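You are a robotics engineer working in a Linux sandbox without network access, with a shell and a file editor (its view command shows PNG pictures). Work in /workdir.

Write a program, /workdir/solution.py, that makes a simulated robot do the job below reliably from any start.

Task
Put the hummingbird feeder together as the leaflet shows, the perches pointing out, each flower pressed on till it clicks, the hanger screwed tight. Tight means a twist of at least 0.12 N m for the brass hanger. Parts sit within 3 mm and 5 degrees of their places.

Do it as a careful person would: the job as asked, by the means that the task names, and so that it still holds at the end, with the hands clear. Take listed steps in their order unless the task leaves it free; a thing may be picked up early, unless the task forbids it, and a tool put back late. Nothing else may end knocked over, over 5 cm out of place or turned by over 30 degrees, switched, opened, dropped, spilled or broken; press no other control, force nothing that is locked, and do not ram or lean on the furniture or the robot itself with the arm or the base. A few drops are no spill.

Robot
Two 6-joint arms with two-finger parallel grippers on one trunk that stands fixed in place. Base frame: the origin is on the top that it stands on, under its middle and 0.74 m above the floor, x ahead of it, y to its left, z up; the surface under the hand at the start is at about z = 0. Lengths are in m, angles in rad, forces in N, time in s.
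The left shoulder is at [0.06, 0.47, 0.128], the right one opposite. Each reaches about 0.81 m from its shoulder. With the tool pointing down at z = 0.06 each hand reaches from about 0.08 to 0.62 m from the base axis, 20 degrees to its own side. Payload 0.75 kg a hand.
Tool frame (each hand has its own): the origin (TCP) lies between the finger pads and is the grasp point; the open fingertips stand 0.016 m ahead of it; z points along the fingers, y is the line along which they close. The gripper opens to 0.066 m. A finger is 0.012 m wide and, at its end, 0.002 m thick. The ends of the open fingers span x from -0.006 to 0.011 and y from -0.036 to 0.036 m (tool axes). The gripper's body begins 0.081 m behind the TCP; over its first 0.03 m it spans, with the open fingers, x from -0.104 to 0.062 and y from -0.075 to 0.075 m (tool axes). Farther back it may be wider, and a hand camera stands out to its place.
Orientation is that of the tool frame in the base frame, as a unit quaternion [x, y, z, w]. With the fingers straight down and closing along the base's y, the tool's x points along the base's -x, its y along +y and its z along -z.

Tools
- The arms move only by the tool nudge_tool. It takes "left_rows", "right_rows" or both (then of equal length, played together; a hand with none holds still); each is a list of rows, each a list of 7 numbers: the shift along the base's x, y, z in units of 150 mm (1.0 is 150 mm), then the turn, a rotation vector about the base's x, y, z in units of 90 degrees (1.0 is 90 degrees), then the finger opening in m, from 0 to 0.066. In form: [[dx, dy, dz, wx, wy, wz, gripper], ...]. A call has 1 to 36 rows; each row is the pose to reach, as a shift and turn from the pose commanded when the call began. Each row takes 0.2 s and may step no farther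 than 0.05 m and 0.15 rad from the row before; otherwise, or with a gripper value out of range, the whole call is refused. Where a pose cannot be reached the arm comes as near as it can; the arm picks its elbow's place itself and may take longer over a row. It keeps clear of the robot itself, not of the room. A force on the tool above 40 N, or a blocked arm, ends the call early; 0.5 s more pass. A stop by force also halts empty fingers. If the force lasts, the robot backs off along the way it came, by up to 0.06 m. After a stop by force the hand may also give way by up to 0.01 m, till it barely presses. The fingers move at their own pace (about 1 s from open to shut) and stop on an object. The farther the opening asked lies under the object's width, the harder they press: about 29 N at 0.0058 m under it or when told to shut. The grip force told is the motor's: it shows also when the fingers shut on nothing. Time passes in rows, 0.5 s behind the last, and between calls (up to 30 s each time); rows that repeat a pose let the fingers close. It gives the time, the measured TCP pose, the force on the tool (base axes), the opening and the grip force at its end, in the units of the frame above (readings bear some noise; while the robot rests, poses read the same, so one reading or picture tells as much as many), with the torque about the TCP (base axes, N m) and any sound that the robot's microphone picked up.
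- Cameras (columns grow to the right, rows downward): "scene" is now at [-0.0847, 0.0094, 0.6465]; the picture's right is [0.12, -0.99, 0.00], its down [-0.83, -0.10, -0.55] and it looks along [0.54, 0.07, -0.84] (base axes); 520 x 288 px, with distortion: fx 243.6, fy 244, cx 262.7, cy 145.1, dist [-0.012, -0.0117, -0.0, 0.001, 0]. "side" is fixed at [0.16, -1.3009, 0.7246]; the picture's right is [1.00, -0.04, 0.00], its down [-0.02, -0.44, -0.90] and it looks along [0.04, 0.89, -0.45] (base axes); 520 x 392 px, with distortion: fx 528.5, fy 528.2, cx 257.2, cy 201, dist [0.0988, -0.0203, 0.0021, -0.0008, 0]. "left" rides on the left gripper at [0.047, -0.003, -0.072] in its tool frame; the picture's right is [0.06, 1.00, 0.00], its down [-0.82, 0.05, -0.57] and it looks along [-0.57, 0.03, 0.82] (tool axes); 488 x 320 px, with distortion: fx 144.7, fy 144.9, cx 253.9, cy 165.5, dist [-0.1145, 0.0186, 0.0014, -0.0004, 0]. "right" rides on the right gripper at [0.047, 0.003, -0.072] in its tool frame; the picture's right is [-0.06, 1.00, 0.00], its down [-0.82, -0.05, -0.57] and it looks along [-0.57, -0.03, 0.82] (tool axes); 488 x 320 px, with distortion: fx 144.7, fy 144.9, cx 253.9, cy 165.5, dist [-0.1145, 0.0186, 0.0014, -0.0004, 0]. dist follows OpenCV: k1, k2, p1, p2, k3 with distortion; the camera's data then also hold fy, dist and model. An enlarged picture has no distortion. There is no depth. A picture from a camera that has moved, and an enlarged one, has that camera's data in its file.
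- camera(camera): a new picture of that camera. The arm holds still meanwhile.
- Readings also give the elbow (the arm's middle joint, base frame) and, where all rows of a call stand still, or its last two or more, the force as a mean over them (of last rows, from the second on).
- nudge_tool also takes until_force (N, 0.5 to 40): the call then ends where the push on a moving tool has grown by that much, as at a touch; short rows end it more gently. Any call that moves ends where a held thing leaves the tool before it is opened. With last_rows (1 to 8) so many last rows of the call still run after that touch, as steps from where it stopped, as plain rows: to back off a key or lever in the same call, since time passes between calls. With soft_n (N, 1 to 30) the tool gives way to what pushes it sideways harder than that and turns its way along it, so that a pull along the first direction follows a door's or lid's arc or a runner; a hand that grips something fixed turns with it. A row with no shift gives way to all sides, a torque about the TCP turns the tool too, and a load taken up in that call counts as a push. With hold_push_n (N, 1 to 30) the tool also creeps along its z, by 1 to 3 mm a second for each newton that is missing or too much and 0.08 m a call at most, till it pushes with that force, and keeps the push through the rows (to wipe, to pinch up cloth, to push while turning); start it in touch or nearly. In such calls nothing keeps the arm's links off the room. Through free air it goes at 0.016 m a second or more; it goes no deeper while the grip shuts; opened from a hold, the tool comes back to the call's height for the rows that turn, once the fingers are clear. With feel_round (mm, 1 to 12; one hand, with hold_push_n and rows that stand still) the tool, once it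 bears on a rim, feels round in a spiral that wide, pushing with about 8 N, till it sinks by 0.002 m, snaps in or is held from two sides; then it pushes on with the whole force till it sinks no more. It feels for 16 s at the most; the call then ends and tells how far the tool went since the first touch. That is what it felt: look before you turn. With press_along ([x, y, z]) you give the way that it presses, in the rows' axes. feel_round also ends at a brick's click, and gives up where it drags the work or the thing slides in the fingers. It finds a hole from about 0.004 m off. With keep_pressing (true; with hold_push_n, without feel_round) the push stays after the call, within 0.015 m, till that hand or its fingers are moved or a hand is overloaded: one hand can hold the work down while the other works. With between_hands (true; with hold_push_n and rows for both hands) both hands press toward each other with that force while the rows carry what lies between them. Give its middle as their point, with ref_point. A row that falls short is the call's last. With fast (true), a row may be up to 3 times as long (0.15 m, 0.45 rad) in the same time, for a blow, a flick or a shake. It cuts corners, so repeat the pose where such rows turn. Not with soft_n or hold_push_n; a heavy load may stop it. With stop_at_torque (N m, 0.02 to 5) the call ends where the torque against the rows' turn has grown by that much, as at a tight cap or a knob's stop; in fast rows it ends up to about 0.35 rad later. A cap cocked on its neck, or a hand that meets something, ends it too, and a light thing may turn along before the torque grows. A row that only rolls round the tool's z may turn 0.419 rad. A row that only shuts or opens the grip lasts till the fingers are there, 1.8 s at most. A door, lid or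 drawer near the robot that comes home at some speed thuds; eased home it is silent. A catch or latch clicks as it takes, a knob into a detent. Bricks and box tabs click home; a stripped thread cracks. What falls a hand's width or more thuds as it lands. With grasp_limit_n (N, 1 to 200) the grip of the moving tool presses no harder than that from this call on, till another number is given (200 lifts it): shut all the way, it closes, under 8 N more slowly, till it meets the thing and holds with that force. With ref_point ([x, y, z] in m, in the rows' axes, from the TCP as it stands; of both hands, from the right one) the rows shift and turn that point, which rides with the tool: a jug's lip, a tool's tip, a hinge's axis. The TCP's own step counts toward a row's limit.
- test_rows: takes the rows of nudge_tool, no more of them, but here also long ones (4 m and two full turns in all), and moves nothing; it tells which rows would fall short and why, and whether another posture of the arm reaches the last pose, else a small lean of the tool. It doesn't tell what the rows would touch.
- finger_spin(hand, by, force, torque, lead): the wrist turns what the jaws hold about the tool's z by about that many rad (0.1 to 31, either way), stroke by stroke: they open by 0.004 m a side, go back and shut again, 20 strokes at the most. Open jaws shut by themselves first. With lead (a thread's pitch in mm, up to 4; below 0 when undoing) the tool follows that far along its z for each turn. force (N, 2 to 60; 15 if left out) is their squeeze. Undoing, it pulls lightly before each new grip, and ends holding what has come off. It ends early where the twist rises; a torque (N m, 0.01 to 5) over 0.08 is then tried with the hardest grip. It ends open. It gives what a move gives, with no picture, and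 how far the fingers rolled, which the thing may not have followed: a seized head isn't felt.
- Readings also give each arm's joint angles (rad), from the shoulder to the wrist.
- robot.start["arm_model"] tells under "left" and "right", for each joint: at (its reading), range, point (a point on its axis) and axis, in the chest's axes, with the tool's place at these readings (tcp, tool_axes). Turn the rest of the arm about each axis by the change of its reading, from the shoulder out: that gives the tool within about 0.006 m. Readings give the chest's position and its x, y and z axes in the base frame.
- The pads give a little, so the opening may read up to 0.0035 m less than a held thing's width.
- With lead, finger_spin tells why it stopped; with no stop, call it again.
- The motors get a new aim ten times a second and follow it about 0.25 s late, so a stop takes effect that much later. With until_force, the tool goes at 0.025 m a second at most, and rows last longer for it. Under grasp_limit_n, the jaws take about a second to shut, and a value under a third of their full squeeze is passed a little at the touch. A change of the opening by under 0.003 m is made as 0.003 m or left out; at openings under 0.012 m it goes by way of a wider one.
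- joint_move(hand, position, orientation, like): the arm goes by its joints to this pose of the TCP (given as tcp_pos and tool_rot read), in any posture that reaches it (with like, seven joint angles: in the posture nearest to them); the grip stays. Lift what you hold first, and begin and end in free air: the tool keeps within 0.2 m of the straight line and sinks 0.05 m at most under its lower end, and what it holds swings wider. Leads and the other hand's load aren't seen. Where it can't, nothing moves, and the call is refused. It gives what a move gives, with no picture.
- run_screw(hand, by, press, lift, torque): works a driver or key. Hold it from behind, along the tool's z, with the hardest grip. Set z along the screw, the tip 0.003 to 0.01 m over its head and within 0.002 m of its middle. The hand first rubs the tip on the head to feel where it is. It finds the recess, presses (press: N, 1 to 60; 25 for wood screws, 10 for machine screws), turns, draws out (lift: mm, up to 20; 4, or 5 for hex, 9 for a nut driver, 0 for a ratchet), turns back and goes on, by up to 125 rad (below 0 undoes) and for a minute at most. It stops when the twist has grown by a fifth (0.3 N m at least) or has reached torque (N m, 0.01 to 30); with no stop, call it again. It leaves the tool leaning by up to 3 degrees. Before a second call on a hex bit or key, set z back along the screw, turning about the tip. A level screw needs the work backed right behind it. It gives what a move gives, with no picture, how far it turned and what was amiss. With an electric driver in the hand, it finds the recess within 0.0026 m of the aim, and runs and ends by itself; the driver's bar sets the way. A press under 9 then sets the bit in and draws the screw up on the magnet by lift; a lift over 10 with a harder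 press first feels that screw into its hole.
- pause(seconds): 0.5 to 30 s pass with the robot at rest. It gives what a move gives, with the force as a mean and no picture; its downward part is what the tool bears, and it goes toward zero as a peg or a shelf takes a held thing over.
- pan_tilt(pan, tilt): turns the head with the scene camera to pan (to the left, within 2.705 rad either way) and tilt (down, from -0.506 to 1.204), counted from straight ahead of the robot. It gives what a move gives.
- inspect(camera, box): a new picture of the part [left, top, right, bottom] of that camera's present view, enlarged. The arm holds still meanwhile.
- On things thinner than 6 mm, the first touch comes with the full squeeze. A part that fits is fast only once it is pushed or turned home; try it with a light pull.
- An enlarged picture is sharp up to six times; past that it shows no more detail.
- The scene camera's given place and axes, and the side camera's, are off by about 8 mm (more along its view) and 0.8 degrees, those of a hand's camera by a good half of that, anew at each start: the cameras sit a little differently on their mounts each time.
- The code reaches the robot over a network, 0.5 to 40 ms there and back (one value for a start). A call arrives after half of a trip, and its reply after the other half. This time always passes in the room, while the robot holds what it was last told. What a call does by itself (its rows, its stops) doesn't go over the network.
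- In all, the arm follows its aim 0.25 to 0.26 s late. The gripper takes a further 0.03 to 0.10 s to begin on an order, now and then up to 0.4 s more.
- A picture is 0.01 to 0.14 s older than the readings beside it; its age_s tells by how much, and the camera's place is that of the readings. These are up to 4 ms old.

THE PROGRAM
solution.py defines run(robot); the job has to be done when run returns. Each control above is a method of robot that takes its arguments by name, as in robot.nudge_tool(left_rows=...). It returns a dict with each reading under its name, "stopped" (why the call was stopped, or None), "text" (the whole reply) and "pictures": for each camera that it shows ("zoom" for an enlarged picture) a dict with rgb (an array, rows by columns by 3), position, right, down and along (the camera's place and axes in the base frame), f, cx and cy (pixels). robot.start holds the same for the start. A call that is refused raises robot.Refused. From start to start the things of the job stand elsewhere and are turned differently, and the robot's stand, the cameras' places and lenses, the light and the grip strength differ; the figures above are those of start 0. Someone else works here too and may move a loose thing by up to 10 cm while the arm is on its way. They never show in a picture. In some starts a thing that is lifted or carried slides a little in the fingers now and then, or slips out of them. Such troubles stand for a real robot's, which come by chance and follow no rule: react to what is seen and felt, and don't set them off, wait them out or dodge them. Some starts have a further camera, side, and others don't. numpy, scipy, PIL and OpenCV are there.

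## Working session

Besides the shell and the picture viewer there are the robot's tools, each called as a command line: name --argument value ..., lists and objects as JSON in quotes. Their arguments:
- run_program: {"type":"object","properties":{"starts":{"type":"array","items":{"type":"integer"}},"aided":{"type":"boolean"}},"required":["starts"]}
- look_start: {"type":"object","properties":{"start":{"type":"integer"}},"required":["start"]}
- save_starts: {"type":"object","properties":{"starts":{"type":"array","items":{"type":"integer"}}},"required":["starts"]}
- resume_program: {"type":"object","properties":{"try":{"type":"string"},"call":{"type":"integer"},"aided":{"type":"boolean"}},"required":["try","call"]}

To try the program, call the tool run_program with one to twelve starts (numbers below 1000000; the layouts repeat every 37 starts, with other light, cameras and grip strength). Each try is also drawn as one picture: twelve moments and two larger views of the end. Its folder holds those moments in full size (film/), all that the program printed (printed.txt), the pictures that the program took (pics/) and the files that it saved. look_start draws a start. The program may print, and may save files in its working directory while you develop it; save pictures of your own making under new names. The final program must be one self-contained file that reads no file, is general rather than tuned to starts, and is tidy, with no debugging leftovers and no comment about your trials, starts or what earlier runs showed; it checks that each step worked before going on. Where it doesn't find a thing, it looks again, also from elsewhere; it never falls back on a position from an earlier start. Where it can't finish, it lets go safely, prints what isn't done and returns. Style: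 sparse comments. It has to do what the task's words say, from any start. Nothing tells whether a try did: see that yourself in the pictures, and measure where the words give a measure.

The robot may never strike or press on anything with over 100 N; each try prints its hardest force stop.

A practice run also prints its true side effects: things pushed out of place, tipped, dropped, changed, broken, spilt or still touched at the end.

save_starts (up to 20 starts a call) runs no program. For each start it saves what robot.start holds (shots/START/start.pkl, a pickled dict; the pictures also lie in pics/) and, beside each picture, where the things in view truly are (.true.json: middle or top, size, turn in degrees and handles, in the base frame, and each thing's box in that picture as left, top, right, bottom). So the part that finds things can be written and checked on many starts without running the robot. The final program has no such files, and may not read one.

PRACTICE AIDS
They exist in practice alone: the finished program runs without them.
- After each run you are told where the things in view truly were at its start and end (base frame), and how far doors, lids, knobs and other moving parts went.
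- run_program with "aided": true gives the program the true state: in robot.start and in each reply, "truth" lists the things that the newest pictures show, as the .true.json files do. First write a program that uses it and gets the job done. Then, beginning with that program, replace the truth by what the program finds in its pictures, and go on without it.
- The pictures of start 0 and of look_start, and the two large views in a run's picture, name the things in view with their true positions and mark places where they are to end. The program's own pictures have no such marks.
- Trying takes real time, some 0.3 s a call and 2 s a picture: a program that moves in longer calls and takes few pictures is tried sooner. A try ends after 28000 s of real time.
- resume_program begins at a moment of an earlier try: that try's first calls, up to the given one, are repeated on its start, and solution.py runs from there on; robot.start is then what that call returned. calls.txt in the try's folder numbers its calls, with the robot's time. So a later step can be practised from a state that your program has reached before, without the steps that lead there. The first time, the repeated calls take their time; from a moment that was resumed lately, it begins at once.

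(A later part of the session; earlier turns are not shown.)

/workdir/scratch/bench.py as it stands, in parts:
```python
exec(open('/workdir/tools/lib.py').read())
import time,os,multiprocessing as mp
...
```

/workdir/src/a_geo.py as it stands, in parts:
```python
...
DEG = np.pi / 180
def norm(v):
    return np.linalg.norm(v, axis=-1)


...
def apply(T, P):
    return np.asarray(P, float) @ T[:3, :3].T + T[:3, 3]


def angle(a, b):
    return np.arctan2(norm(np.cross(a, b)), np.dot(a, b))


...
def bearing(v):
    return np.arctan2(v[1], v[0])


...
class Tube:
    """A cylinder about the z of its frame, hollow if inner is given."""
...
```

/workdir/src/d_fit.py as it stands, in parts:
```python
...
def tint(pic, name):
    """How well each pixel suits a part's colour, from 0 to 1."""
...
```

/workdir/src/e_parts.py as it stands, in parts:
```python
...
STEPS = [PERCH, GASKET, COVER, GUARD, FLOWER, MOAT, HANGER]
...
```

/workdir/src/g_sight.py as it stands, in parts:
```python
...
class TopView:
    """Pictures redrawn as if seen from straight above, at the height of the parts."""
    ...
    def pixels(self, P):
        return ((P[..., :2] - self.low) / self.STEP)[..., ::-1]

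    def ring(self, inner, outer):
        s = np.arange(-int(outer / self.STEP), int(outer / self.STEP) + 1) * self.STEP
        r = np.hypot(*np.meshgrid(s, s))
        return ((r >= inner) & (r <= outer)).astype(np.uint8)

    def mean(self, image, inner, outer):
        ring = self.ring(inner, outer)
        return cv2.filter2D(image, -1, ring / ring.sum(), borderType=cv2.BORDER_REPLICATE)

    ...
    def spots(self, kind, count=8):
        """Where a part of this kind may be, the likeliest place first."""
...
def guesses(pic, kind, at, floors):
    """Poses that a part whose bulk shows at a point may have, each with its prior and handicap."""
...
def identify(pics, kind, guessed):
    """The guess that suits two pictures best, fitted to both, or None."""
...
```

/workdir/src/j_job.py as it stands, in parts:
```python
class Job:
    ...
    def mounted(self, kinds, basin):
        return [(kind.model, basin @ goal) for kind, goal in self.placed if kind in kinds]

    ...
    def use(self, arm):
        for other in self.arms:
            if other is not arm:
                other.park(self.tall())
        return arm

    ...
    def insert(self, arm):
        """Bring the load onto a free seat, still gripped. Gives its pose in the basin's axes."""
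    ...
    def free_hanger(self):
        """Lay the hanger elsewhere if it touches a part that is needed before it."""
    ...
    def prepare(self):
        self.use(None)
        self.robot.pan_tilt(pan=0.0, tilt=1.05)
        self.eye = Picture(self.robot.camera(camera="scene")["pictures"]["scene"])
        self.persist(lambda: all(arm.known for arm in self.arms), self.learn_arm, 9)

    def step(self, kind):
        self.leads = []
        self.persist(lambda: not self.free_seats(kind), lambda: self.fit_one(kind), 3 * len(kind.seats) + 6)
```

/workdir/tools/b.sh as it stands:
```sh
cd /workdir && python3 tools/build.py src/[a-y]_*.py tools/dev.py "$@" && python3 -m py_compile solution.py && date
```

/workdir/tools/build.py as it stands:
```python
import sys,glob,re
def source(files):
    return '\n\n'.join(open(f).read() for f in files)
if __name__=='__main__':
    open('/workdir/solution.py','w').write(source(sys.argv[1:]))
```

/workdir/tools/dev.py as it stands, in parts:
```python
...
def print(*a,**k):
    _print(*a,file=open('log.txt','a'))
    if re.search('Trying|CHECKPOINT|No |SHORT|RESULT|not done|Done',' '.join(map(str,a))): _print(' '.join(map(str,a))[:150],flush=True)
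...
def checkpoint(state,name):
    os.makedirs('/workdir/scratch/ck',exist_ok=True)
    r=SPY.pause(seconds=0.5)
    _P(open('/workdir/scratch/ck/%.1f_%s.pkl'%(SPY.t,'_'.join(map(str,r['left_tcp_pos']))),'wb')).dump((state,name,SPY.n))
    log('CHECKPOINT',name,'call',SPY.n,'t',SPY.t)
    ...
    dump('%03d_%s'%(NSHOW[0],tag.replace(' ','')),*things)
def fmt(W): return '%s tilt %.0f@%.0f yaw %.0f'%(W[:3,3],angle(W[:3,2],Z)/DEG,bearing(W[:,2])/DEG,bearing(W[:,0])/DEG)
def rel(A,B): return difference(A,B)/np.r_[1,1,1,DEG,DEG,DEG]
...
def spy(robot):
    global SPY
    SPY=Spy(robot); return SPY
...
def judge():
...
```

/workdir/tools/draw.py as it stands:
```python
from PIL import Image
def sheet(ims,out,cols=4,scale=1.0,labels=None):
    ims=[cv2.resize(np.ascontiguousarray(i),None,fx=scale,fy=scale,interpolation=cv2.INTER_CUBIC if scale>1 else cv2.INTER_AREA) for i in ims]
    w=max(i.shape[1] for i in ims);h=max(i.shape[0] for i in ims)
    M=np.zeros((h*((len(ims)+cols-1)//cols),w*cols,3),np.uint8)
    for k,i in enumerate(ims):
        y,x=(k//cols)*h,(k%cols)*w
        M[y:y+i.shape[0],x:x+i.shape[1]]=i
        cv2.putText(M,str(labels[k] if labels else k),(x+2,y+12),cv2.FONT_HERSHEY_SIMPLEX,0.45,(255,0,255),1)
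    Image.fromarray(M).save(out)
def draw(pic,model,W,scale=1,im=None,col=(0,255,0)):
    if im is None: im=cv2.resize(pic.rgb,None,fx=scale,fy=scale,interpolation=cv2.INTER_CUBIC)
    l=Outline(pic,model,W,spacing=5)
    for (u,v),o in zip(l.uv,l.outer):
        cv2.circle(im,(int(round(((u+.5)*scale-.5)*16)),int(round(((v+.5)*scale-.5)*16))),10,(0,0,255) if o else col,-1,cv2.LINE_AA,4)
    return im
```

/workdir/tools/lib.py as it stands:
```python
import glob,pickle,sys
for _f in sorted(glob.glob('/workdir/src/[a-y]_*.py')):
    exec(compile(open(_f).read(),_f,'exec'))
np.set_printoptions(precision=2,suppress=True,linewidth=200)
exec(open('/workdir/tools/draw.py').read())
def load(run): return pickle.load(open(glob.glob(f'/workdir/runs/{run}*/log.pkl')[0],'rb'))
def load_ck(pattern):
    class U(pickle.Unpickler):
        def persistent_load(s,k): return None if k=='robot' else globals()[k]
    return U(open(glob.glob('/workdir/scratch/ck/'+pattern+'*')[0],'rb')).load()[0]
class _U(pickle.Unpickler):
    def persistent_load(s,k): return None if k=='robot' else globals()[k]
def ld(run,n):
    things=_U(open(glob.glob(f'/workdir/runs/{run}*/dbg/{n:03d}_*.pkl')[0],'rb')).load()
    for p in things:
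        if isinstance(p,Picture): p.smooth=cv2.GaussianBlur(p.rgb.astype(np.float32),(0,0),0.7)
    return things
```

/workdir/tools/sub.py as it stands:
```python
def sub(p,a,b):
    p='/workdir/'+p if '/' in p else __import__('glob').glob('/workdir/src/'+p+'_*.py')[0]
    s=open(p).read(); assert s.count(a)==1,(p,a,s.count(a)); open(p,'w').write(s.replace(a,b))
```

View /workdir/scratch/a.png

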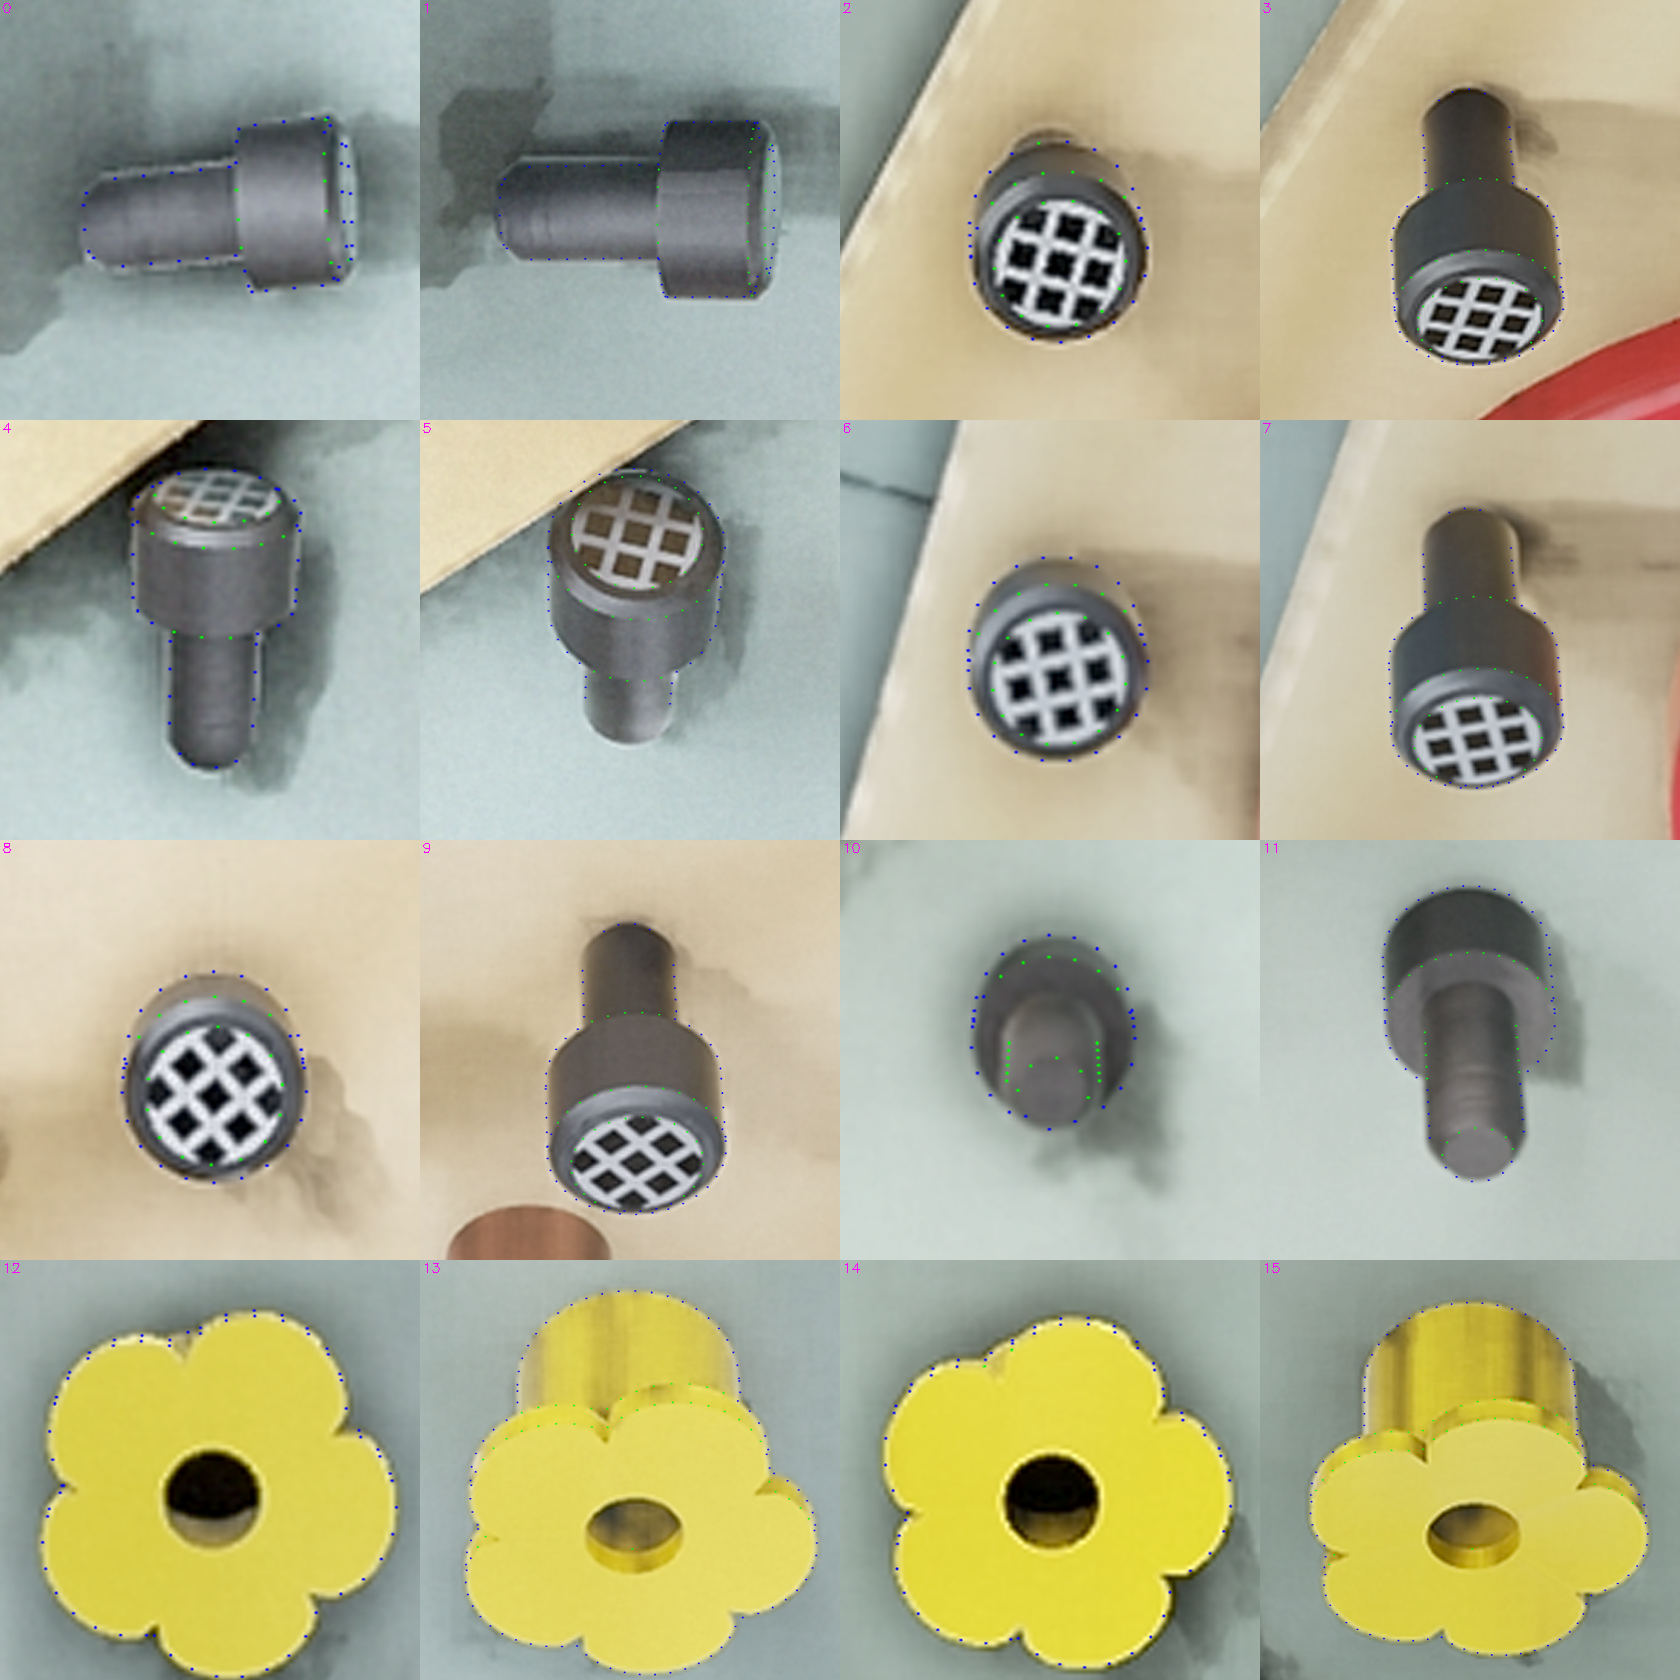

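```bash
cd /workdir && python3 - <<'E'
import sys; sys.path.insert(0,'tools')
from sub import sub
sub('d','''        J = np.column_stack([G, np.cross(self.P, G), self.outer])
''','''        spread = uv - uv.mean(0)
        J = np.column_stack([G, np.cross(self.P, G), (spread * self.normal).sum(1) / norm(spread).mean()])
''')
sub('g','swell = 0.4 if','swell = 0.7 if')
sub('e','Tube(4, 1.5, 15.3, drawn="s")','Tube(4.2, 1.5, 15.3, drawn="s")')
sub('e','Tube(4.5, 20, 20.7, drawn="t", solid=False)','Tube(4.5, 20, 22.41, drawn="t", solid=False)')
sub('e','Tube(8, 20, 20.6, drawn="")','Tube(8, 20, 22.3, drawn="")')
E
cat > scratch/lows.py <<'E'
import re,collections
D=collections.defaultdict(list)
for l in open('/workdir/scratch/o.txt'):
    m=re.match(r'(start\d+) (\d+) (.*?) score.*d \[(.*?)\].*low (\S+)',l)
    if m:
        low=float(m[5]); d=list(map(float,m[4].split())); D[m[1]].append('%s%+.1f'%(m[3][0],low-(10 if low>6 else 0)))
    else: print(l.strip())
for k,v in D.items(): print(k,' '.join(v))
E
OMP_NUM_THREADS=1 python3 scratch/bench.py all v > scratch/o.txt; python3 scratch/lows.py
```

```text
start10 38 bee guard NONE true tilt 78 0.6s
start15 29 flower NONE true tilt 0 0.6s
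start15 34 hanger NONE true tilt None 1.2s
perch 31 / 32 mean [-0.14  1.76  0.43] sd [4.48 2.38 1.09] time 2.8 score 0.93
bee guard 30 / 32 mean [0.41 0.12 0.4 ] sd [3.36 3.89 1.05] time 0.7 score 0.94
flower 31 / 32 mean [0.49 0.73 0.84] sd [3.43 2.23 0.97] time 1.0 score 0.96
ant moat 7 / 8 mean [-1.51  1.7  -0.31] sd [3.32 2.82 1.31] time 0.9 score 0.94
hanger 4 / 7 mean [0. 0. 0.] sd [0. 0. 0.] time 1.5 score 0.89
start1 p-2.1 a-1.2 p+1.6 h-2.2 p+1.9 p-1.2 f+1.5 b+0.0 f-0.5 b+1.4 b+0.7 b+1.0 f+1.3 f+0.8
start10 a+2.7 p+0.6 p+1.0 p+1.4 p+0.1 h+2.2 f+2.4 b+1.1 b+1.2 f+1.9 f+2.1 f+2.0 b+2.0
start11 p+0.3 a-0.8 p+0.0 p+0.4 p-0.1 b+0.8 f+0.6 b+1.7 b+1.1 f+0.1 f-2.0 f-1.2 b+1.2
start15 a-1.4 p-1.5 p+3.0 p-2.1 p-0.7 f+0.1 f-0.4 b+0.0 b-0.7 b-0.9 b-1.1 f+0.4
start17 p+4.3 a+1.1 h+2.8 p-0.1 p-1.5 p+1.8 f+0.9 b+0.6 b+0.2 f+1.9 b+0.6 f+1.4 f+0.3 b-1.1
start18 h-0.4 a-0.2 p+0.9 p+0.7 p+0.2 p+0.9 f-0.3 b+1.1 b+1.2 b+1.6 f+0.4 b+1.3 f+0.3 f+0.7
start3 a+0.3 p+1.1 h+0.2 p+0.8 p+0.5 p+0.7 b+3.0 f+0.9 b+1.5 f+1.1 b+2.6 f+2.1 b+2.6 f+2.1
start9 h+0.8 p-0.7 a+1.0 p+1.1 p+0.4 p+1.5 f+1.2 b-0.6 f+1.7 b+0.5 f-0.1 b+0.8 b-0.5 f+0.4
```

```bash
cd /workdir && python3 - <<'E'
import sys; sys.path.insert(0,'tools')
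from sub import sub
sub('g','swell = 0.7 if','swell = 200 / kind.radius ** 2 if')
E
OMP_NUM_THREADS=1 python3 scratch/bench.py all
```

```text
start1 24 hanger score 0.78/0.54 d [0. 0. 0.] dtilt 0 tilt 99 low 10.1 true tilt None 1.5s
start10 38 bee guard NONE true tilt 78 0.7s
start15 29 flower NONE true tilt 0 0.5s
start15 34 hanger NONE true tilt None 1.2s
start17 22 ant moat score 0.96/0.97 d [11.08  1.46  0.48] dtilt 0 tilt 0 low 10.9 true tilt 0 0.9s
start18 28 bee guard score 0.76/0.62 d [-1.61  5.15  1.62] dtilt -2 tilt 76 low 1.1 true tilt 78 0.5s
perch 32 / 32 mean [0.24 1.73 0.12] sd [4.72 2.4  0.78] time 2.8 score 0.94
bee guard 30 / 32 mean [0.41 0.12 0.41] sd [3.36 3.89 1.05] time 0.7 score 0.94
flower 31 / 32 mean [0.47 0.67 1.08] sd [3.43 2.24 0.88] time 1.0 score 0.97
ant moat 7 / 8 mean [-1.44  1.68 -0.56] sd [3.26 2.84 1.19] time 0.9 score 0.94
hanger 5 / 7 mean [0. 0. 0.] sd [0. 0. 0.] time 1.5 score 0.88
```

View /workdir/scratch/a.png

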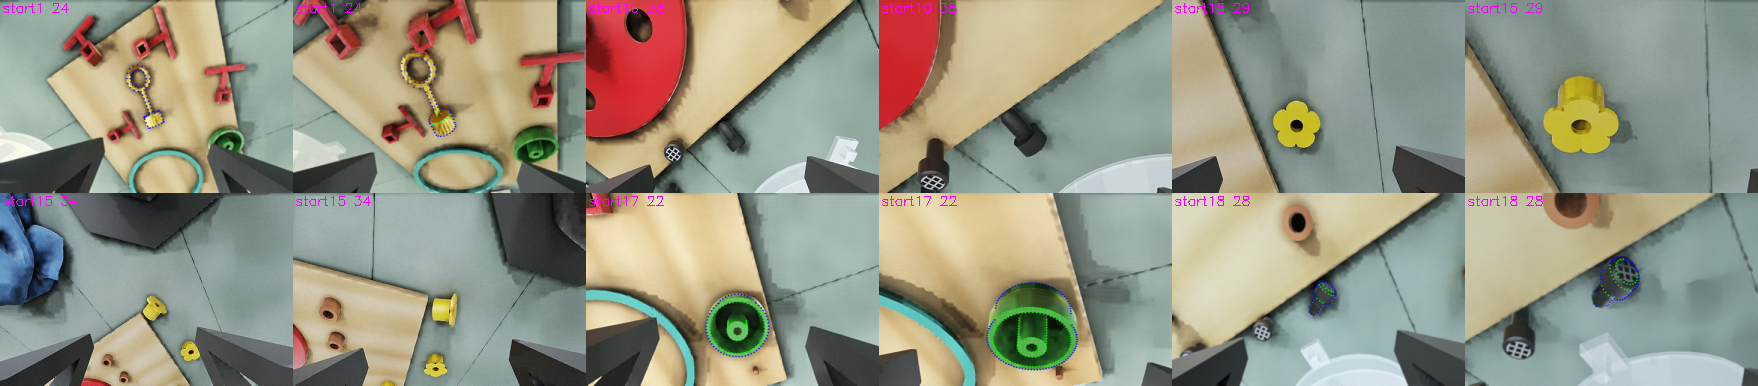

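```bash
cd /workdir && cat > scratch/t1.py <<'E'
exec(open('/workdir/tools/lib.py').read())
ims=[]
for run,n in (('10',38),('15',29)):
    pic,other,kind,at,t,basin=_U(open(glob.glob(f'/workdir/runs/025_start{run}/dbg/{n:03d}_*.pkl')[0],'rb')).load()
    for p in (pic,other): p.smooth=cv2.GaussianBlur(p.rgb.astype(np.float32),(0,0),0.7)
    reach=kind.radius+45
    top=TopView([pic],at-reach-20,at+reach+20); spots=top.spots(kind)
    print(at,spots)
    im=pic.rgb.copy()
    for k,s in enumerate(spots):
        u,v=pic.pixels(s)[0]; cv2.putText(im,str(k),(int(u),int(v)),0,0.5,(0,255,0),1); cv2.circle(im,(int(u),int(v)),2,(0,255,0),-1)
    tt=tint(pic,kind.colour); tt=(tt-tt.min())/np.ptp(tt)
    ims+=[im,np.repeat((tt*255).astype(np.uint8)[...,None],3,2)]
    _p=polish
    def polish(*a,**k):
        f=_p(*a,**k); print('  ',len(a[0]),'%.2f %.2f %.2f'%(f.score,f.inner,f.share),f.W[:3,3],'tilt %.0f@%.0f'%(angle(f.W[:3,2],Z)/DEG,bearing(f.W[:,2])/DEG)); global last; last=f; return f
    spot=sorted(spots[:3],key=lambda s:norm(s-at))[0]
    g=guesses(pic,kind,spot,(5,)); identify([pic,other],kind,g)
    polish=_p
    ims+=[draw(pic,kind.model,g[0][0]) if g else pic.rgb]
sheet(ims,'/workdir/scratch/a.png',3,1.2)
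E
python3 scratch/t1.py
```

```text
[334.16 -88.56  15.  ] [array([347.89, -70.32,  15.  ]), array([394.39, -95.82,  15.  ]), array([347.89, -91.32,  15.  ])]
   1 0.65 0.45 1.00 [342.68 -87.77  40.47] tilt 172@89
   1 0.67 0.34 1.00 [342.88 -84.88   5.4 ] tilt 5@-121
   1 0.61 0.25 1.00 [343.84 -67.04  21.78] tilt 88@-93
   1 0.61 0.41 1.00 [350.62 -68.66  24.1 ] tilt 85@-116
   1 0.47 0.43 1.00 [349.08 -68.45  27.38] tilt 91@-107
   1 0.47 0.46 1.00 [332.8  -87.78   2.2 ] tilt 76@16
   1 0.50 0.44 1.00 [347.9  -69.63  30.79] tilt 101@-95
   1 0.58 0.47 1.00 [341.65 -68.55  26.06] tilt 82@-74
   1 0.45 0.43 1.00 [361.51 -82.63  11.2 ] tilt 46@-168
   1 0.55 0.58 1.00 [370.04 -82.51 -13.28] tilt 78@172
   2 0.41 0.21 1.00 [344.05 -83.82   4.91] tilt 9@-130
   2 0.41 0.25 1.00 [342.49 -87.23   8.78] tilt 4@-170
   2 0.41 0.26 1.00 [343.13 -87.14  37.15] tilt 172@83
   2 0.33 0.28 1.00 [341.46 -90.99  45.44] tilt 166@92
   2 0.33 0.35 1.00 [350.5  -68.41  23.65] tilt 85@-115
   2 0.36 0.33 1.00 [350.8  -68.14  21.24] tilt 83@-115
   2 0.31 0.27 1.00 [341.7  -68.78  27.54] tilt 84@-76
   2 0.33 0.30 1.00 [342.84 -67.21  20.6 ] tilt 82@-75
   2 0.40 0.16 1.00 [342.51 -68.73  28.64] tilt 100@-91
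   2 0.54 0.27 1.00 [346.74 -64.64  10.91] tilt 88@-96
[ 116.16 -213.56   15.  ] [array([ 132.01, -206.7 ,   15.  ]), array([ 151.51, -223.2 ,   15.  ]), array([ 120.01, -229.2 ,   15.  ]), array([ 120.01, -184.2 ,   15.  ]), array([ 106.51, -206.7 ,   15.  ]), array([ 154.51, -194.7 ,   15.  ])]
   1 0.13 0.37 1.00 [ 114.45 -220.35    0.52] tilt 1@-27
   1 0.13 0.36 1.00 [ 114.23 -220.36    0.99] tilt 2@-28
   1 0.14 0.36 1.00 [ 114.67 -217.17   -7.22] tilt 2@-28
   1 0.10 0.15 1.00 [ 119.54 -217.61   25.2 ] tilt 178@-27
   1 0.12 0.20 1.00 [ 124.64 -219.92   11.17] tilt 177@126
   1 0.13 0.10 1.00 [ 117.58 -214.5    20.12] tilt 177@-27
   1 0.21 0.11 1.00 [ 146.64 -220.22   20.25] tilt 82@-159
   1 0.25 0.08 1.00 [ 140.56 -231.92   35.1 ] tilt 95@165
   1 0.21 0.11 1.00 [ 112.7  -206.36   15.06] tilt 79@-62
   1 0.23 0.09 1.00 [ 108.43 -214.29   46.11] tilt 103@-55
```

View /workdir/scratch/a.png

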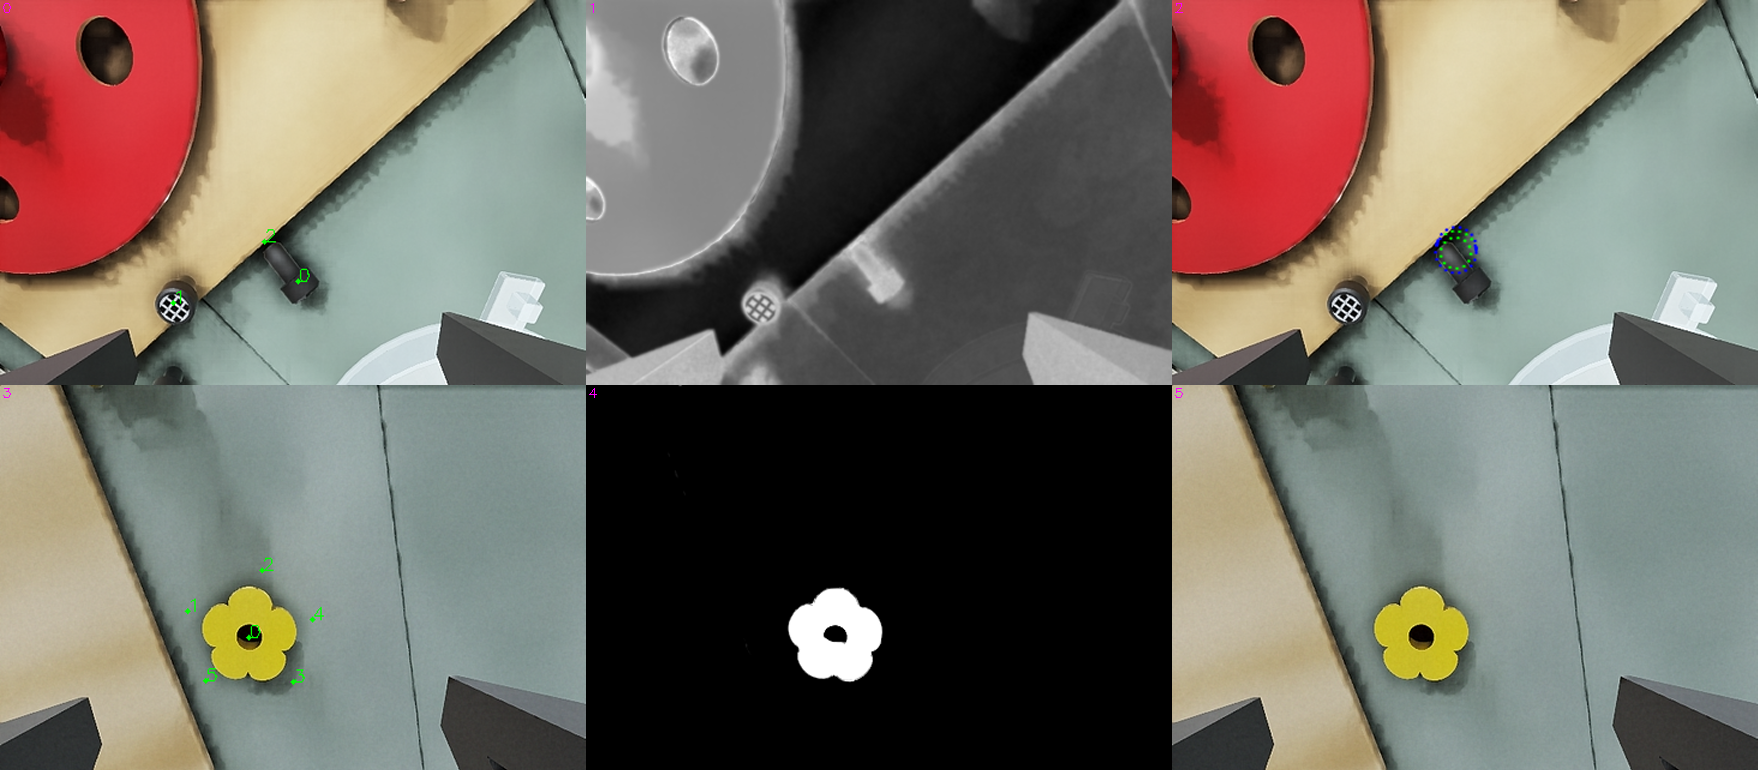

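```bash
cd /workdir && python3 - <<'E'
import sys; sys.path.insert(0,'tools')
from sub import sub
sub('g','''        found = []
        while len(found) < count''','''        likely, found = likely * (likely >= cv2.dilate(likely, self.ring(0, 10))), []
        while len(found) < count''')
sub('g','max(1.7 * sizes[1], 20))','max(1.7 * sizes[1], 25))')
sub('j','for spot in sorted(spots[:3], key=lambda spot: norm(spot - at))[:1]:','for spot in sorted(spots[:3], key=lambda spot: norm(spot - at))[:2]:')
sub('j','''                if fit is not None and all(norm(apply(W, kind.mark) - apply(fit.W, kind.mark)) > 13
                                           for _, W in self.mounted([kind], self.basin)):
                    return fit
''','''                if fit is not None and all(norm(apply(W, kind.mark) - apply(fit.W, kind.mark)) > 13
                                           for _, W in self.mounted([kind], self.basin)):
                    return fit
''')
E
OMP_NUM_THREADS=1 python3 scratch/bench.py all
```

```text
start1 24 hanger score 0.78/0.54 d [0. 0. 0.] dtilt 0 tilt 99 low 10.1 true tilt None 1.5s
start15 34 hanger NONE true tilt None 1.2s
start17 22 ant moat score 0.96/0.97 d [11.08  1.46  0.48] dtilt 0 tilt 0 low 10.9 true tilt 0 0.9s
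start18 28 bee guard score 0.76/0.62 d [-1.61  5.15  1.62] dtilt -2 tilt 76 low 1.1 true tilt 78 0.5s
perch 32 / 32 mean [0.24 1.73 0.12] sd [4.72 2.4  0.78] time 2.8 score 0.94
bee guard 31 / 32 mean [0.54 0.34 0.42] sd [3.39 4.02 1.03] time 0.7 score 0.93
flower 32 / 32 mean [0.58 0.55 1.06] sd [3.43 2.3  0.88] time 1.0 score 0.97
ant moat 7 / 8 mean [-1.44  1.68 -0.56] sd [3.26 2.84 1.19] time 0.9 score 0.94
hanger 5 / 7 mean [0. 0. 0.] sd [0. 0. 0.] time 1.5 score 0.88
```

```bash
cd /workdir && cat > scratch/exp.py <<'E'
def run(robot):
    robot=spy(robot); job=Job(robot)
    job.prepare(); job.free_hanger(); job.use(None); checkpoint(job,"prepared")
    for kind in STEPS[:-1]:
        job.step(kind); job.use(None); checkpoint(job,kind.name)
    judge()
E
rm -rf scratch/ck/*
sh tools/b.sh scratch/exp.py
```

```text
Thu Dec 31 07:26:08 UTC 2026
```

run_program --starts '[1,2,4,17]' --aided true

```text
start 1: the program ran to its end; ended at 850 s after 716 calls; force stops 0; side effects: none; picture: runs/026_start1/film.png
truly, at the start (base frame, m): nectar basin middle [0.256, 0.094, 0.047], turned 124.0 degrees; feeder perch middle [0.16, 0.312, 0.017], turned -167.0 degrees; feeder perch middle [0.193, 0.383, 0.018], turned 90.0 degrees; feeder perch middle [0.268, 0.293, 0.018], turned 90.0 degrees; feeder perch middle [0.273, 0.449, 0.018], turned 161.0 degrees; basin gasket middle [0.391, 0.314, 0.015], turned -90.0 degrees; feeder cover middle [0.386, -0.254, 0.027], turned 172.0 degrees; bee guard middle [0.463, -0.132, 0.023], turned 164.0 degrees; bee guard middle [0.236, -0.107, 0.023], turned 102.0 degrees; bee guard middle [0.271, -0.137, 0.023], turned 82.0 degrees; bee guard middle [0.396, -0.023, 0.013], turned -23.0 degrees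; ant moat middle [0.355, 0.432, 0.023], turned -90.0 degrees; feeder flower middle [0.096, -0.017, 0.011], turned 113.0 degrees; feeder flower middle [0.136, -0.059, 0.014], turned -108.0 degrees; feeder flower middle [0.248, -0.29, 0.014], turned 7.0 degrees; feeder flower middle [0.114, -0.248, 0.011], turned 178.0 degrees
truly, at the end (base frame, m): nectar basin middle [0.227, 0.087, 0.047], turned 102.0 degrees; feeder perch middle [0.308, 0.034, 0.016], turned -33.0 degrees; feeder perch middle [0.174, 0.007, 0.016], turned -123.0 degrees; feeder perch middle [0.147, 0.14, 0.016], turned 147.0 degrees; feeder perch middle [0.28, 0.168, 0.016], turned 57.0 degrees; basin gasket middle [0.227, 0.088, 0.027], turned 146.0 degrees; feeder cover middle [0.227, 0.087, 0.044], turned -168.0 degrees; bee guard middle [0.266, 0.062, 0.042], turned -177.0 degrees; bee guard middle [0.253, 0.125, 0.042], turned -96.0 degrees; bee guard middle [0.19, 0.113, 0.042], turned -177.0 degrees; bee guard middle [0.203, 0.049, 0.042], turned 98.0 degrees; ant moat middle [0.227, 0.086, 0.073], turned -91.0 degrees; feeder flower middle [0.202, 0.049, 0.048], turned 27.0 degrees; feeder flower middle [0.189, 0.113, 0.048], turned 176.0 degrees; feeder flower middle [0.266, 0.062, 0.048], turned -94.0 degrees; feeder flower middle [0.253, 0.126, 0.048], turned -92.0 degrees
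Trying again: the views of the right hand do not agree
[ 116   136] CHECKPOINT prepared call 116 t 136.5
[ 264   332] CHECKPOINT perch call 264 t 331.5
[ 298   373] CHECKPOINT gasket call 298 t 373.0
[ 332   411] CHECKPOINT cover call 332 t 410.7
[ 477   582] CHECKPOINT bee guard call 477 t 581.5
[ 678   812] CHECKPOINT flower call 678 t 812.0
[ 715   850] CHECKPOINT ant moat call 715 t 850.1

start 2: the program ran to its end; ended at 1083 s after 909 calls; force stops 1, the hardest at 40 N; side effects: none; picture: runs/026_start2/film.png
truly, at the start (base frame, m): nectar basin middle [0.226, 0.091, 0.047], turned -85.0 degrees; feeder perch middle [0.156, 0.281, 0.016], turned 124.0 degrees; feeder perch middle [0.195, 0.43, 0.018], turned 69.0 degrees; feeder perch middle [0.28, 0.346, 0.018], turned -161.0 degrees; feeder perch middle [0.303, 0.432, 0.018], turned 6.0 degrees; basin gasket middle [0.391, 0.314, 0.015], turned -90.0 degrees; feeder cover middle [0.43, -0.236, 0.025], turned -154.0 degrees; bee guard middle [0.249, -0.084, 0.023], turned -170.0 degrees; bee guard middle [0.415, -0.026, 0.013], turned 110.0 degrees; bee guard middle [0.241, -0.041, 0.023], turned -75.0 degrees; bee guard middle [0.387, -0.107, 0.023], turned 125.0 degrees; ant moat middle [0.373, 0.452, 0.023], turned 34.0 degrees; feeder flower middle [0.108, -0.003, 0.011], turned 46.0 degrees; feeder flower middle [0.125, -0.097, 0.011], turned 4.0 degrees; feeder flower middle [0.138, -0.213, 0.011], turned -128.0 degrees; feeder flower middle [0.205, -0.256, 0.021], turned -146.0 degrees
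truly, at the end (base frame, m): nectar basin middle [0.242, 0.093, 0.047], turned -85.0 degrees; feeder perch middle [0.168, 0.154, 0.016], turned 140.0 degrees; feeder perch middle [0.317, 0.032, 0.016], turned -40.0 degrees; feeder perch middle [0.181, 0.018, 0.016], turned -130.0 degrees; feeder perch middle [0.303, 0.167, 0.016], turned 50.0 degrees; basin gasket middle [0.243, 0.092, 0.027], turned -60.0 degrees; feeder cover middle [0.242, 0.093, 0.044], turned 95.0 degrees; bee guard middle [0.272, 0.129, 0.042], turned 36.0 degrees; bee guard middle [0.212, 0.058, 0.042], turned -142.0 degrees; bee guard middle [0.207, 0.122, 0.042], turned 124.0 degrees; bee guard middle [0.277, 0.064, 0.042], turned 12.0 degrees; ant moat middle [0.242, 0.092, 0.073], turned 37.0 degrees; feeder flower middle [0.213, 0.057, 0.048], turned -141.0 degrees; feeder flower middle [0.278, 0.064, 0.048], turned -142.0 degrees; feeder flower middle [0.271, 0.128, 0.048], turned -87.0 degrees; feeder flower middle [0.207, 0.122, 0.048], turned -14.0 degrees
[  93   111] CHECKPOINT prepared call 93 t 111.0
[ 282   319] CHECKPOINT perch call 282 t 318.8
No gasket sits well on the seat.
[ 328   370] CHECKPOINT gasket call 328 t 369.8
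Trying again: the basin is not where it was
[ 395   459] CHECKPOINT cover call 395 t 458.8
[ 501   584]    SHORT it fell short wanted [ 136.1   81.6   69.7   -9.2  144.3 -274.5] q [ 135.8   96.5   45.   -10.1  161.8 -275.4] slack 4
Trying again: the right arm was stopped: it fell short
[ 593   710] CHECKPOINT bee guard call 593 t 710.2
Trying again: the right arm finds no way to [199. 125. 113.]
[ 766   906]    SHORT it fell short wanted [132.7  78.9  78.4  -1.9 131.9 203.7] q [134.7  95.4  34.8  -5.1 167.3  51.5] slack 1
Trying again: the right arm was stopped: it fell short
[ 787   933]    SHORT stopped in row 3 (ri wanted [132.4  84.1 103.1  -2.3 117.1 204.1] q [133.2  73.4  98.9  -2.2 113.6 204.9] slack 37
Trying again: the right arm was stopped: stopped in row 3 (right hand): the force on the tool passed its limit at 40 N (the readings are from after th
[ 873  1045] CHECKPOINT flower call 873 t 1045.0
[ 908  1083] CHECKPOINT ant moat call 908 t 1082.8

start 4: the program crashed; ended at 896 s after 762 calls; force stops 0; side effects: hum flower3 is still touched; picture: runs/026_start4/film.png
truly, at the start (base frame, m): nectar basin middle [0.293, 0.032, 0.047], turned 55.0 degrees; feeder perch middle [0.154, 0.272, 0.013], turned -63.0 degrees; feeder perch middle [0.154, 0.353, 0.015], turned -33.0 degrees; feeder perch middle [0.261, 0.322, 0.018], turned 175.0 degrees; feeder perch middle [0.243, 0.175, 0.014], turned 126.0 degrees; basin gasket middle [0.391, 0.264, 0.015], turned -90.0 degrees; feeder cover middle [0.44, -0.27, 0.025], turned 15.0 degrees; bee guard middle [0.392, -0.148, 0.023], turned -11.0 degrees; bee guard middle [0.443, -0.082, 0.013], turned -151.0 degrees; bee guard middle [0.327, -0.259, 0.023], turned -6.0 degrees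; bee guard middle [0.294, -0.113, 0.023], turned 123.0 degrees; ant moat middle [0.239, 0.397, 0.023], turned 89.0 degrees; feeder flower middle [0.131, -0.105, 0.011], turned -14.0 degrees; feeder flower middle [0.229, -0.168, 0.021], turned 115.0 degrees; feeder flower middle [0.117, -0.34, 0.011], turned -20.0 degrees; feeder flower middle [0.224, -0.264, 0.021], turned 8.0 degrees
truly, at the end (base frame, m): nectar basin middle [0.23, 0.047, 0.047], turned 97.0 degrees; feeder perch middle [0.306, -0.013, 0.016], turned -38.0 degrees; feeder perch middle [0.29, 0.122, 0.016], turned 46.0 degrees; feeder perch middle [0.171, -0.029, 0.016], turned -129.0 degrees; feeder perch middle [0.154, 0.106, 0.016], turned 141.0 degrees; basin gasket middle [0.23, 0.046, 0.027], turned -57.0 degrees; feeder cover middle [0.231, 0.046, 0.044], turned 7.0 degrees; bee guard middle [0.194, 0.075, 0.042], turned 83.0 degrees; bee guard middle [0.259, 0.083, 0.042], turned -173.0 degrees; bee guard middle [0.267, 0.018, 0.042], turned -56.0 degrees; bee guard middle [0.201, 0.01, 0.042], turned -82.0 degrees; ant moat middle [0.239, 0.397, 0.023], turned 89.0 degrees; feeder flower middle [0.266, 0.018, 0.048], turned -91.0 degrees; feeder flower middle [0.202, 0.01, 0.048], turned -68.0 degrees; feeder flower middle [0.117, -0.34, 0.011], turned -20.0 degrees; feeder flower middle [0.168, 0.082, 0.083], turned 133.0 degrees
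[  94   111] CHECKPOINT prepared call 94 t 111.4
[ 250   293] CHECKPOINT perch call 250 t 292.9
Trying again: the fingers did not get the gasket
[ 317   363] CHECKPOINT gasket call 317 t 363.4
[ 364   412] CHECKPOINT cover call 364 t 412.2
Trying again: the bee guard is not where it was
[ 486   562]    SHORT it fell short wanted [127.9  78.3  78.9  -5.3 138.1  32.9] q [126.1  87.5  59.3  -2.5 153.6  31.3] slack 14
Trying again: the right arm was stopped: it fell short
[ 529   622] CHECKPOINT bee guard call 529 t 622.2
Trying again: the right arm finds no way to [186.  80. 113.]
Trying again: the right arm finds no way to [187.  80. 114.]
Trying again: the right arm finds no way to [185.  79. 114.]
Trying again: the right arm finds no way to [184.  80. 114.]
Trying again: the right arm finds no way to [187.  79. 115.]
too many troubles

start 17: the program ran to its end; ended at 894 s after 751 calls; force stops 0; side effects: none; picture: runs/026_start17/film.png
truly, at the start (base frame, m): nectar basin middle [0.244, 0.008, 0.047], turned 85.0 degrees; feeder perch middle [0.151, 0.188, 0.014], turned -134.0 degrees; feeder perch middle [0.275, 0.258, 0.018], turned -104.0 degrees; feeder perch middle [0.194, 0.355, 0.018], turned 97.0 degrees; feeder perch middle [0.258, 0.126, 0.012], turned -170.0 degrees; basin gasket middle [0.391, 0.214, 0.015], turned -90.0 degrees; feeder cover middle [0.45, -0.309, 0.025], turned -179.0 degrees; bee guard middle [0.408, -0.194, 0.023], turned -4.0 degrees; bee guard middle [0.294, -0.428, 0.006], turned -127.0 degrees; bee guard middle [0.398, -0.126, 0.013], turned 145.0 degrees; bee guard middle [0.275, -0.124, 0.006], turned -178.0 degrees; ant moat middle [0.387, 0.332, 0.023], turned 154.0 degrees; feeder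 flower middle [0.161, -0.127, 0.014], turned -158.0 degrees; feeder flower middle [0.229, -0.111, 0.011], turned -32.0 degrees; feeder flower middle [0.135, -0.246, 0.011], turned 0.0 degrees; feeder flower middle [0.134, -0.341, 0.014], turned 94.0 degrees
truly, at the end (base frame, m): nectar basin middle [0.247, 0.006, 0.047], turned 85.0 degrees; feeder perch middle [0.309, -0.068, 0.016], turned -50.0 degrees; feeder perch middle [0.32, 0.068, 0.016], turned 40.0 degrees; feeder perch middle [0.184, 0.079, 0.016], turned 130.0 degrees; feeder perch middle [0.173, -0.057, 0.016], turned -140.0 degrees; basin gasket middle [0.246, 0.005, 0.027], turned 176.0 degrees; feeder cover middle [0.247, 0.006, 0.044], turned 175.0 degrees; bee guard middle [0.276, -0.03, 0.042], turned -66.0 degrees; bee guard middle [0.212, -0.023, 0.042], turned -151.0 degrees; bee guard middle [0.217, 0.041, 0.042], turned 174.0 degrees; bee guard middle [0.282, 0.035, 0.042], turned 140.0 degrees; ant moat middle [0.247, 0.006, 0.073], turned 146.0 degrees; feeder flower middle [0.277, -0.029, 0.048], turned 178.0 degrees; feeder flower middle [0.212, -0.024, 0.048], turned 91.0 degrees; feeder flower middle [0.217, 0.041, 0.048], turned 73.0 degrees; feeder flower middle [0.282, 0.035, 0.048], turned 36.0 degrees
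[  76    86] CHECKPOINT prepared call 76 t 86.2
[ 241   286] CHECKPOINT perch call 241 t 285.8
[ 278   329] CHECKPOINT gasket call 278 t 329.3
[ 317   376] CHECKPOINT cover call 317 t 376.2
[ 478   570] CHECKPOINT bee guard call 478 t 569.7
Trying again: the fingers did not get the flower
Trying again: the fingers do not get round the flower
[ 713   852] CHECKPOINT flower call 713 t 851.7
[ 750   894] CHECKPOINT ant moat call 750 t 894.3
```

```bash
cd /workdir && ls scratch/ck | wc -l
ls runs/026_start1/pics | head -8; ls runs/026_start17/pics | head -5; grep -n "hanger" runs/026_start1/log.txt runs/026_start17/log.txt | cut -c1-220; tail -25 runs/026_start1/log.txt | cut -c1-260
```

```text
26
000_left.json
000_left.png
000_right.json
000_right.png
000_scene.json
000_scene.png
000_side.json
000_side.png
000_left.json
000_left.png
000_right.json
000_right.png
000_scene.json
runs/026_start1/log.txt:26:[ 114   133] identify hanger #34 #35 score 0.78/0.65 share 1.00 [281.4 348.7  24.7] tilt 100@176 yaw -94
runs/026_start17/log.txt:12:[  73    82] identify hanger #23 #24 score 0.93/0.38 share 1.00 [249.3 310.2  24.3] tilt 99@61 yaw 153
[ 696   827]   vantage [24.  -7.1 58. ] tilt 1 side 163 at [228.5  85.1  89.3]
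[ 698   830]   held #160 score 0.71/0.78 share 0.62 hold moved [-0.4  0.1 -0.1] [-0.2 -0.3  1.6]
[ 699   830]   feeder #161 score 0.87/0.84 share 0.63 [ 0.4  4.8  0.1 -0.1 -0.   0.5]
[ 707   838]   lower [ 0.6  0.4 39.5] [-0.4  0.7 36.6] [-0.4  0.7 37.3] [ 1.4 -1.3 39.5] [ 1.6 -0.2 39.4] ![-0.1 -0.8 33.6]F2 ![ 0.3 -0.5 29.9]F2
[ 709   841]   seat ![0.1 0.2 2.5]F2 ![ 0.1 -0.5  1.4]F10
[ 713   845]   feeder #162 score 0.86/0.87 share 0.82 [ 0.   0.1  0.5 -0.2  0.1  0. ]
[ 713   845]   follow ant moat #163 score 0.96/0.89 share 1.00 [-0.2 -0.6 -0.   0.7  0.9 -6.5]
[ 713   845]   confirm ant moat True real 1471
[ 715   850] CHECKPOINT ant moat call 715 t 850.1
[ 716   850] TRUTH nectar basin r 0.0 at 33.0 z 47 [0.0, 0.094] yaw -45.0 tilt 0
[ 716   850] TRUTH feeder perch r 96.8 at -0.2 z 16 [0.006, 0.025] yaw 0.0 tilt 5
[ 716   850] TRUTH feeder perch r 96.0 at -0.5 z 16 [0.006, 0.025] yaw 0.0 tilt 5
[ 716   850] TRUTH feeder perch r 96.0 at -0.5 z 16 [0.006, 0.025] yaw 0.0 tilt 5
[ 716   850] TRUTH feeder perch r 96.8 at -0.2 z 16 [0.006, 0.025] yaw 0.0 tilt 5
[ 716   850] TRUTH basin gasket r 1.0 at 33.0 z 27 [0.022, 0.033] yaw -1.0 tilt 0
[ 716   850] TRUTH feeder cover r 0.0 at 33.0 z 44 [0.027, 0.061] yaw -45.0 tilt 0
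[ 716   850] TRUTH bee guard r 46.3 at 0.3 z 42 [0.029, 0.054] yaw 36.0 tilt 0
[ 716   850] TRUTH bee guard r 46.0 at -1.4 z 42 [0.029, 0.054] yaw 27.0 tilt 0
[ 716   850] TRUTH bee guard r 45.2 at -2.1 z 42 [0.029, 0.054] yaw 36.0 tilt 0
[ 716   850] TRUTH bee guard r 44.9 at 0.7 z 42 [0.029, 0.054] yaw 41.0 tilt 0
[ 716   850] TRUTH ant moat r 1.0 at 33.0 z 73 [0.061, 0.086] yaw 32.0 tilt 0
[ 716   850] TRUTH feeder flower r 45.5 at -0.3 z 48 [0.037, 0.059] yaw -30.0 tilt 0
[ 716   850] TRUTH feeder flower r 46.0 at -1.4 z 48 [0.037, 0.059] yaw 29.0 tilt 0
[ 716   850] TRUTH feeder flower r 46.3 at 0.3 z 48 [0.037, 0.059] yaw 29.0 tilt 0
[ 716   850] TRUTH feeder flower r 46.9 at -0.7 z 48 [0.037, 0.059] yaw 31.0 tilt 0
```

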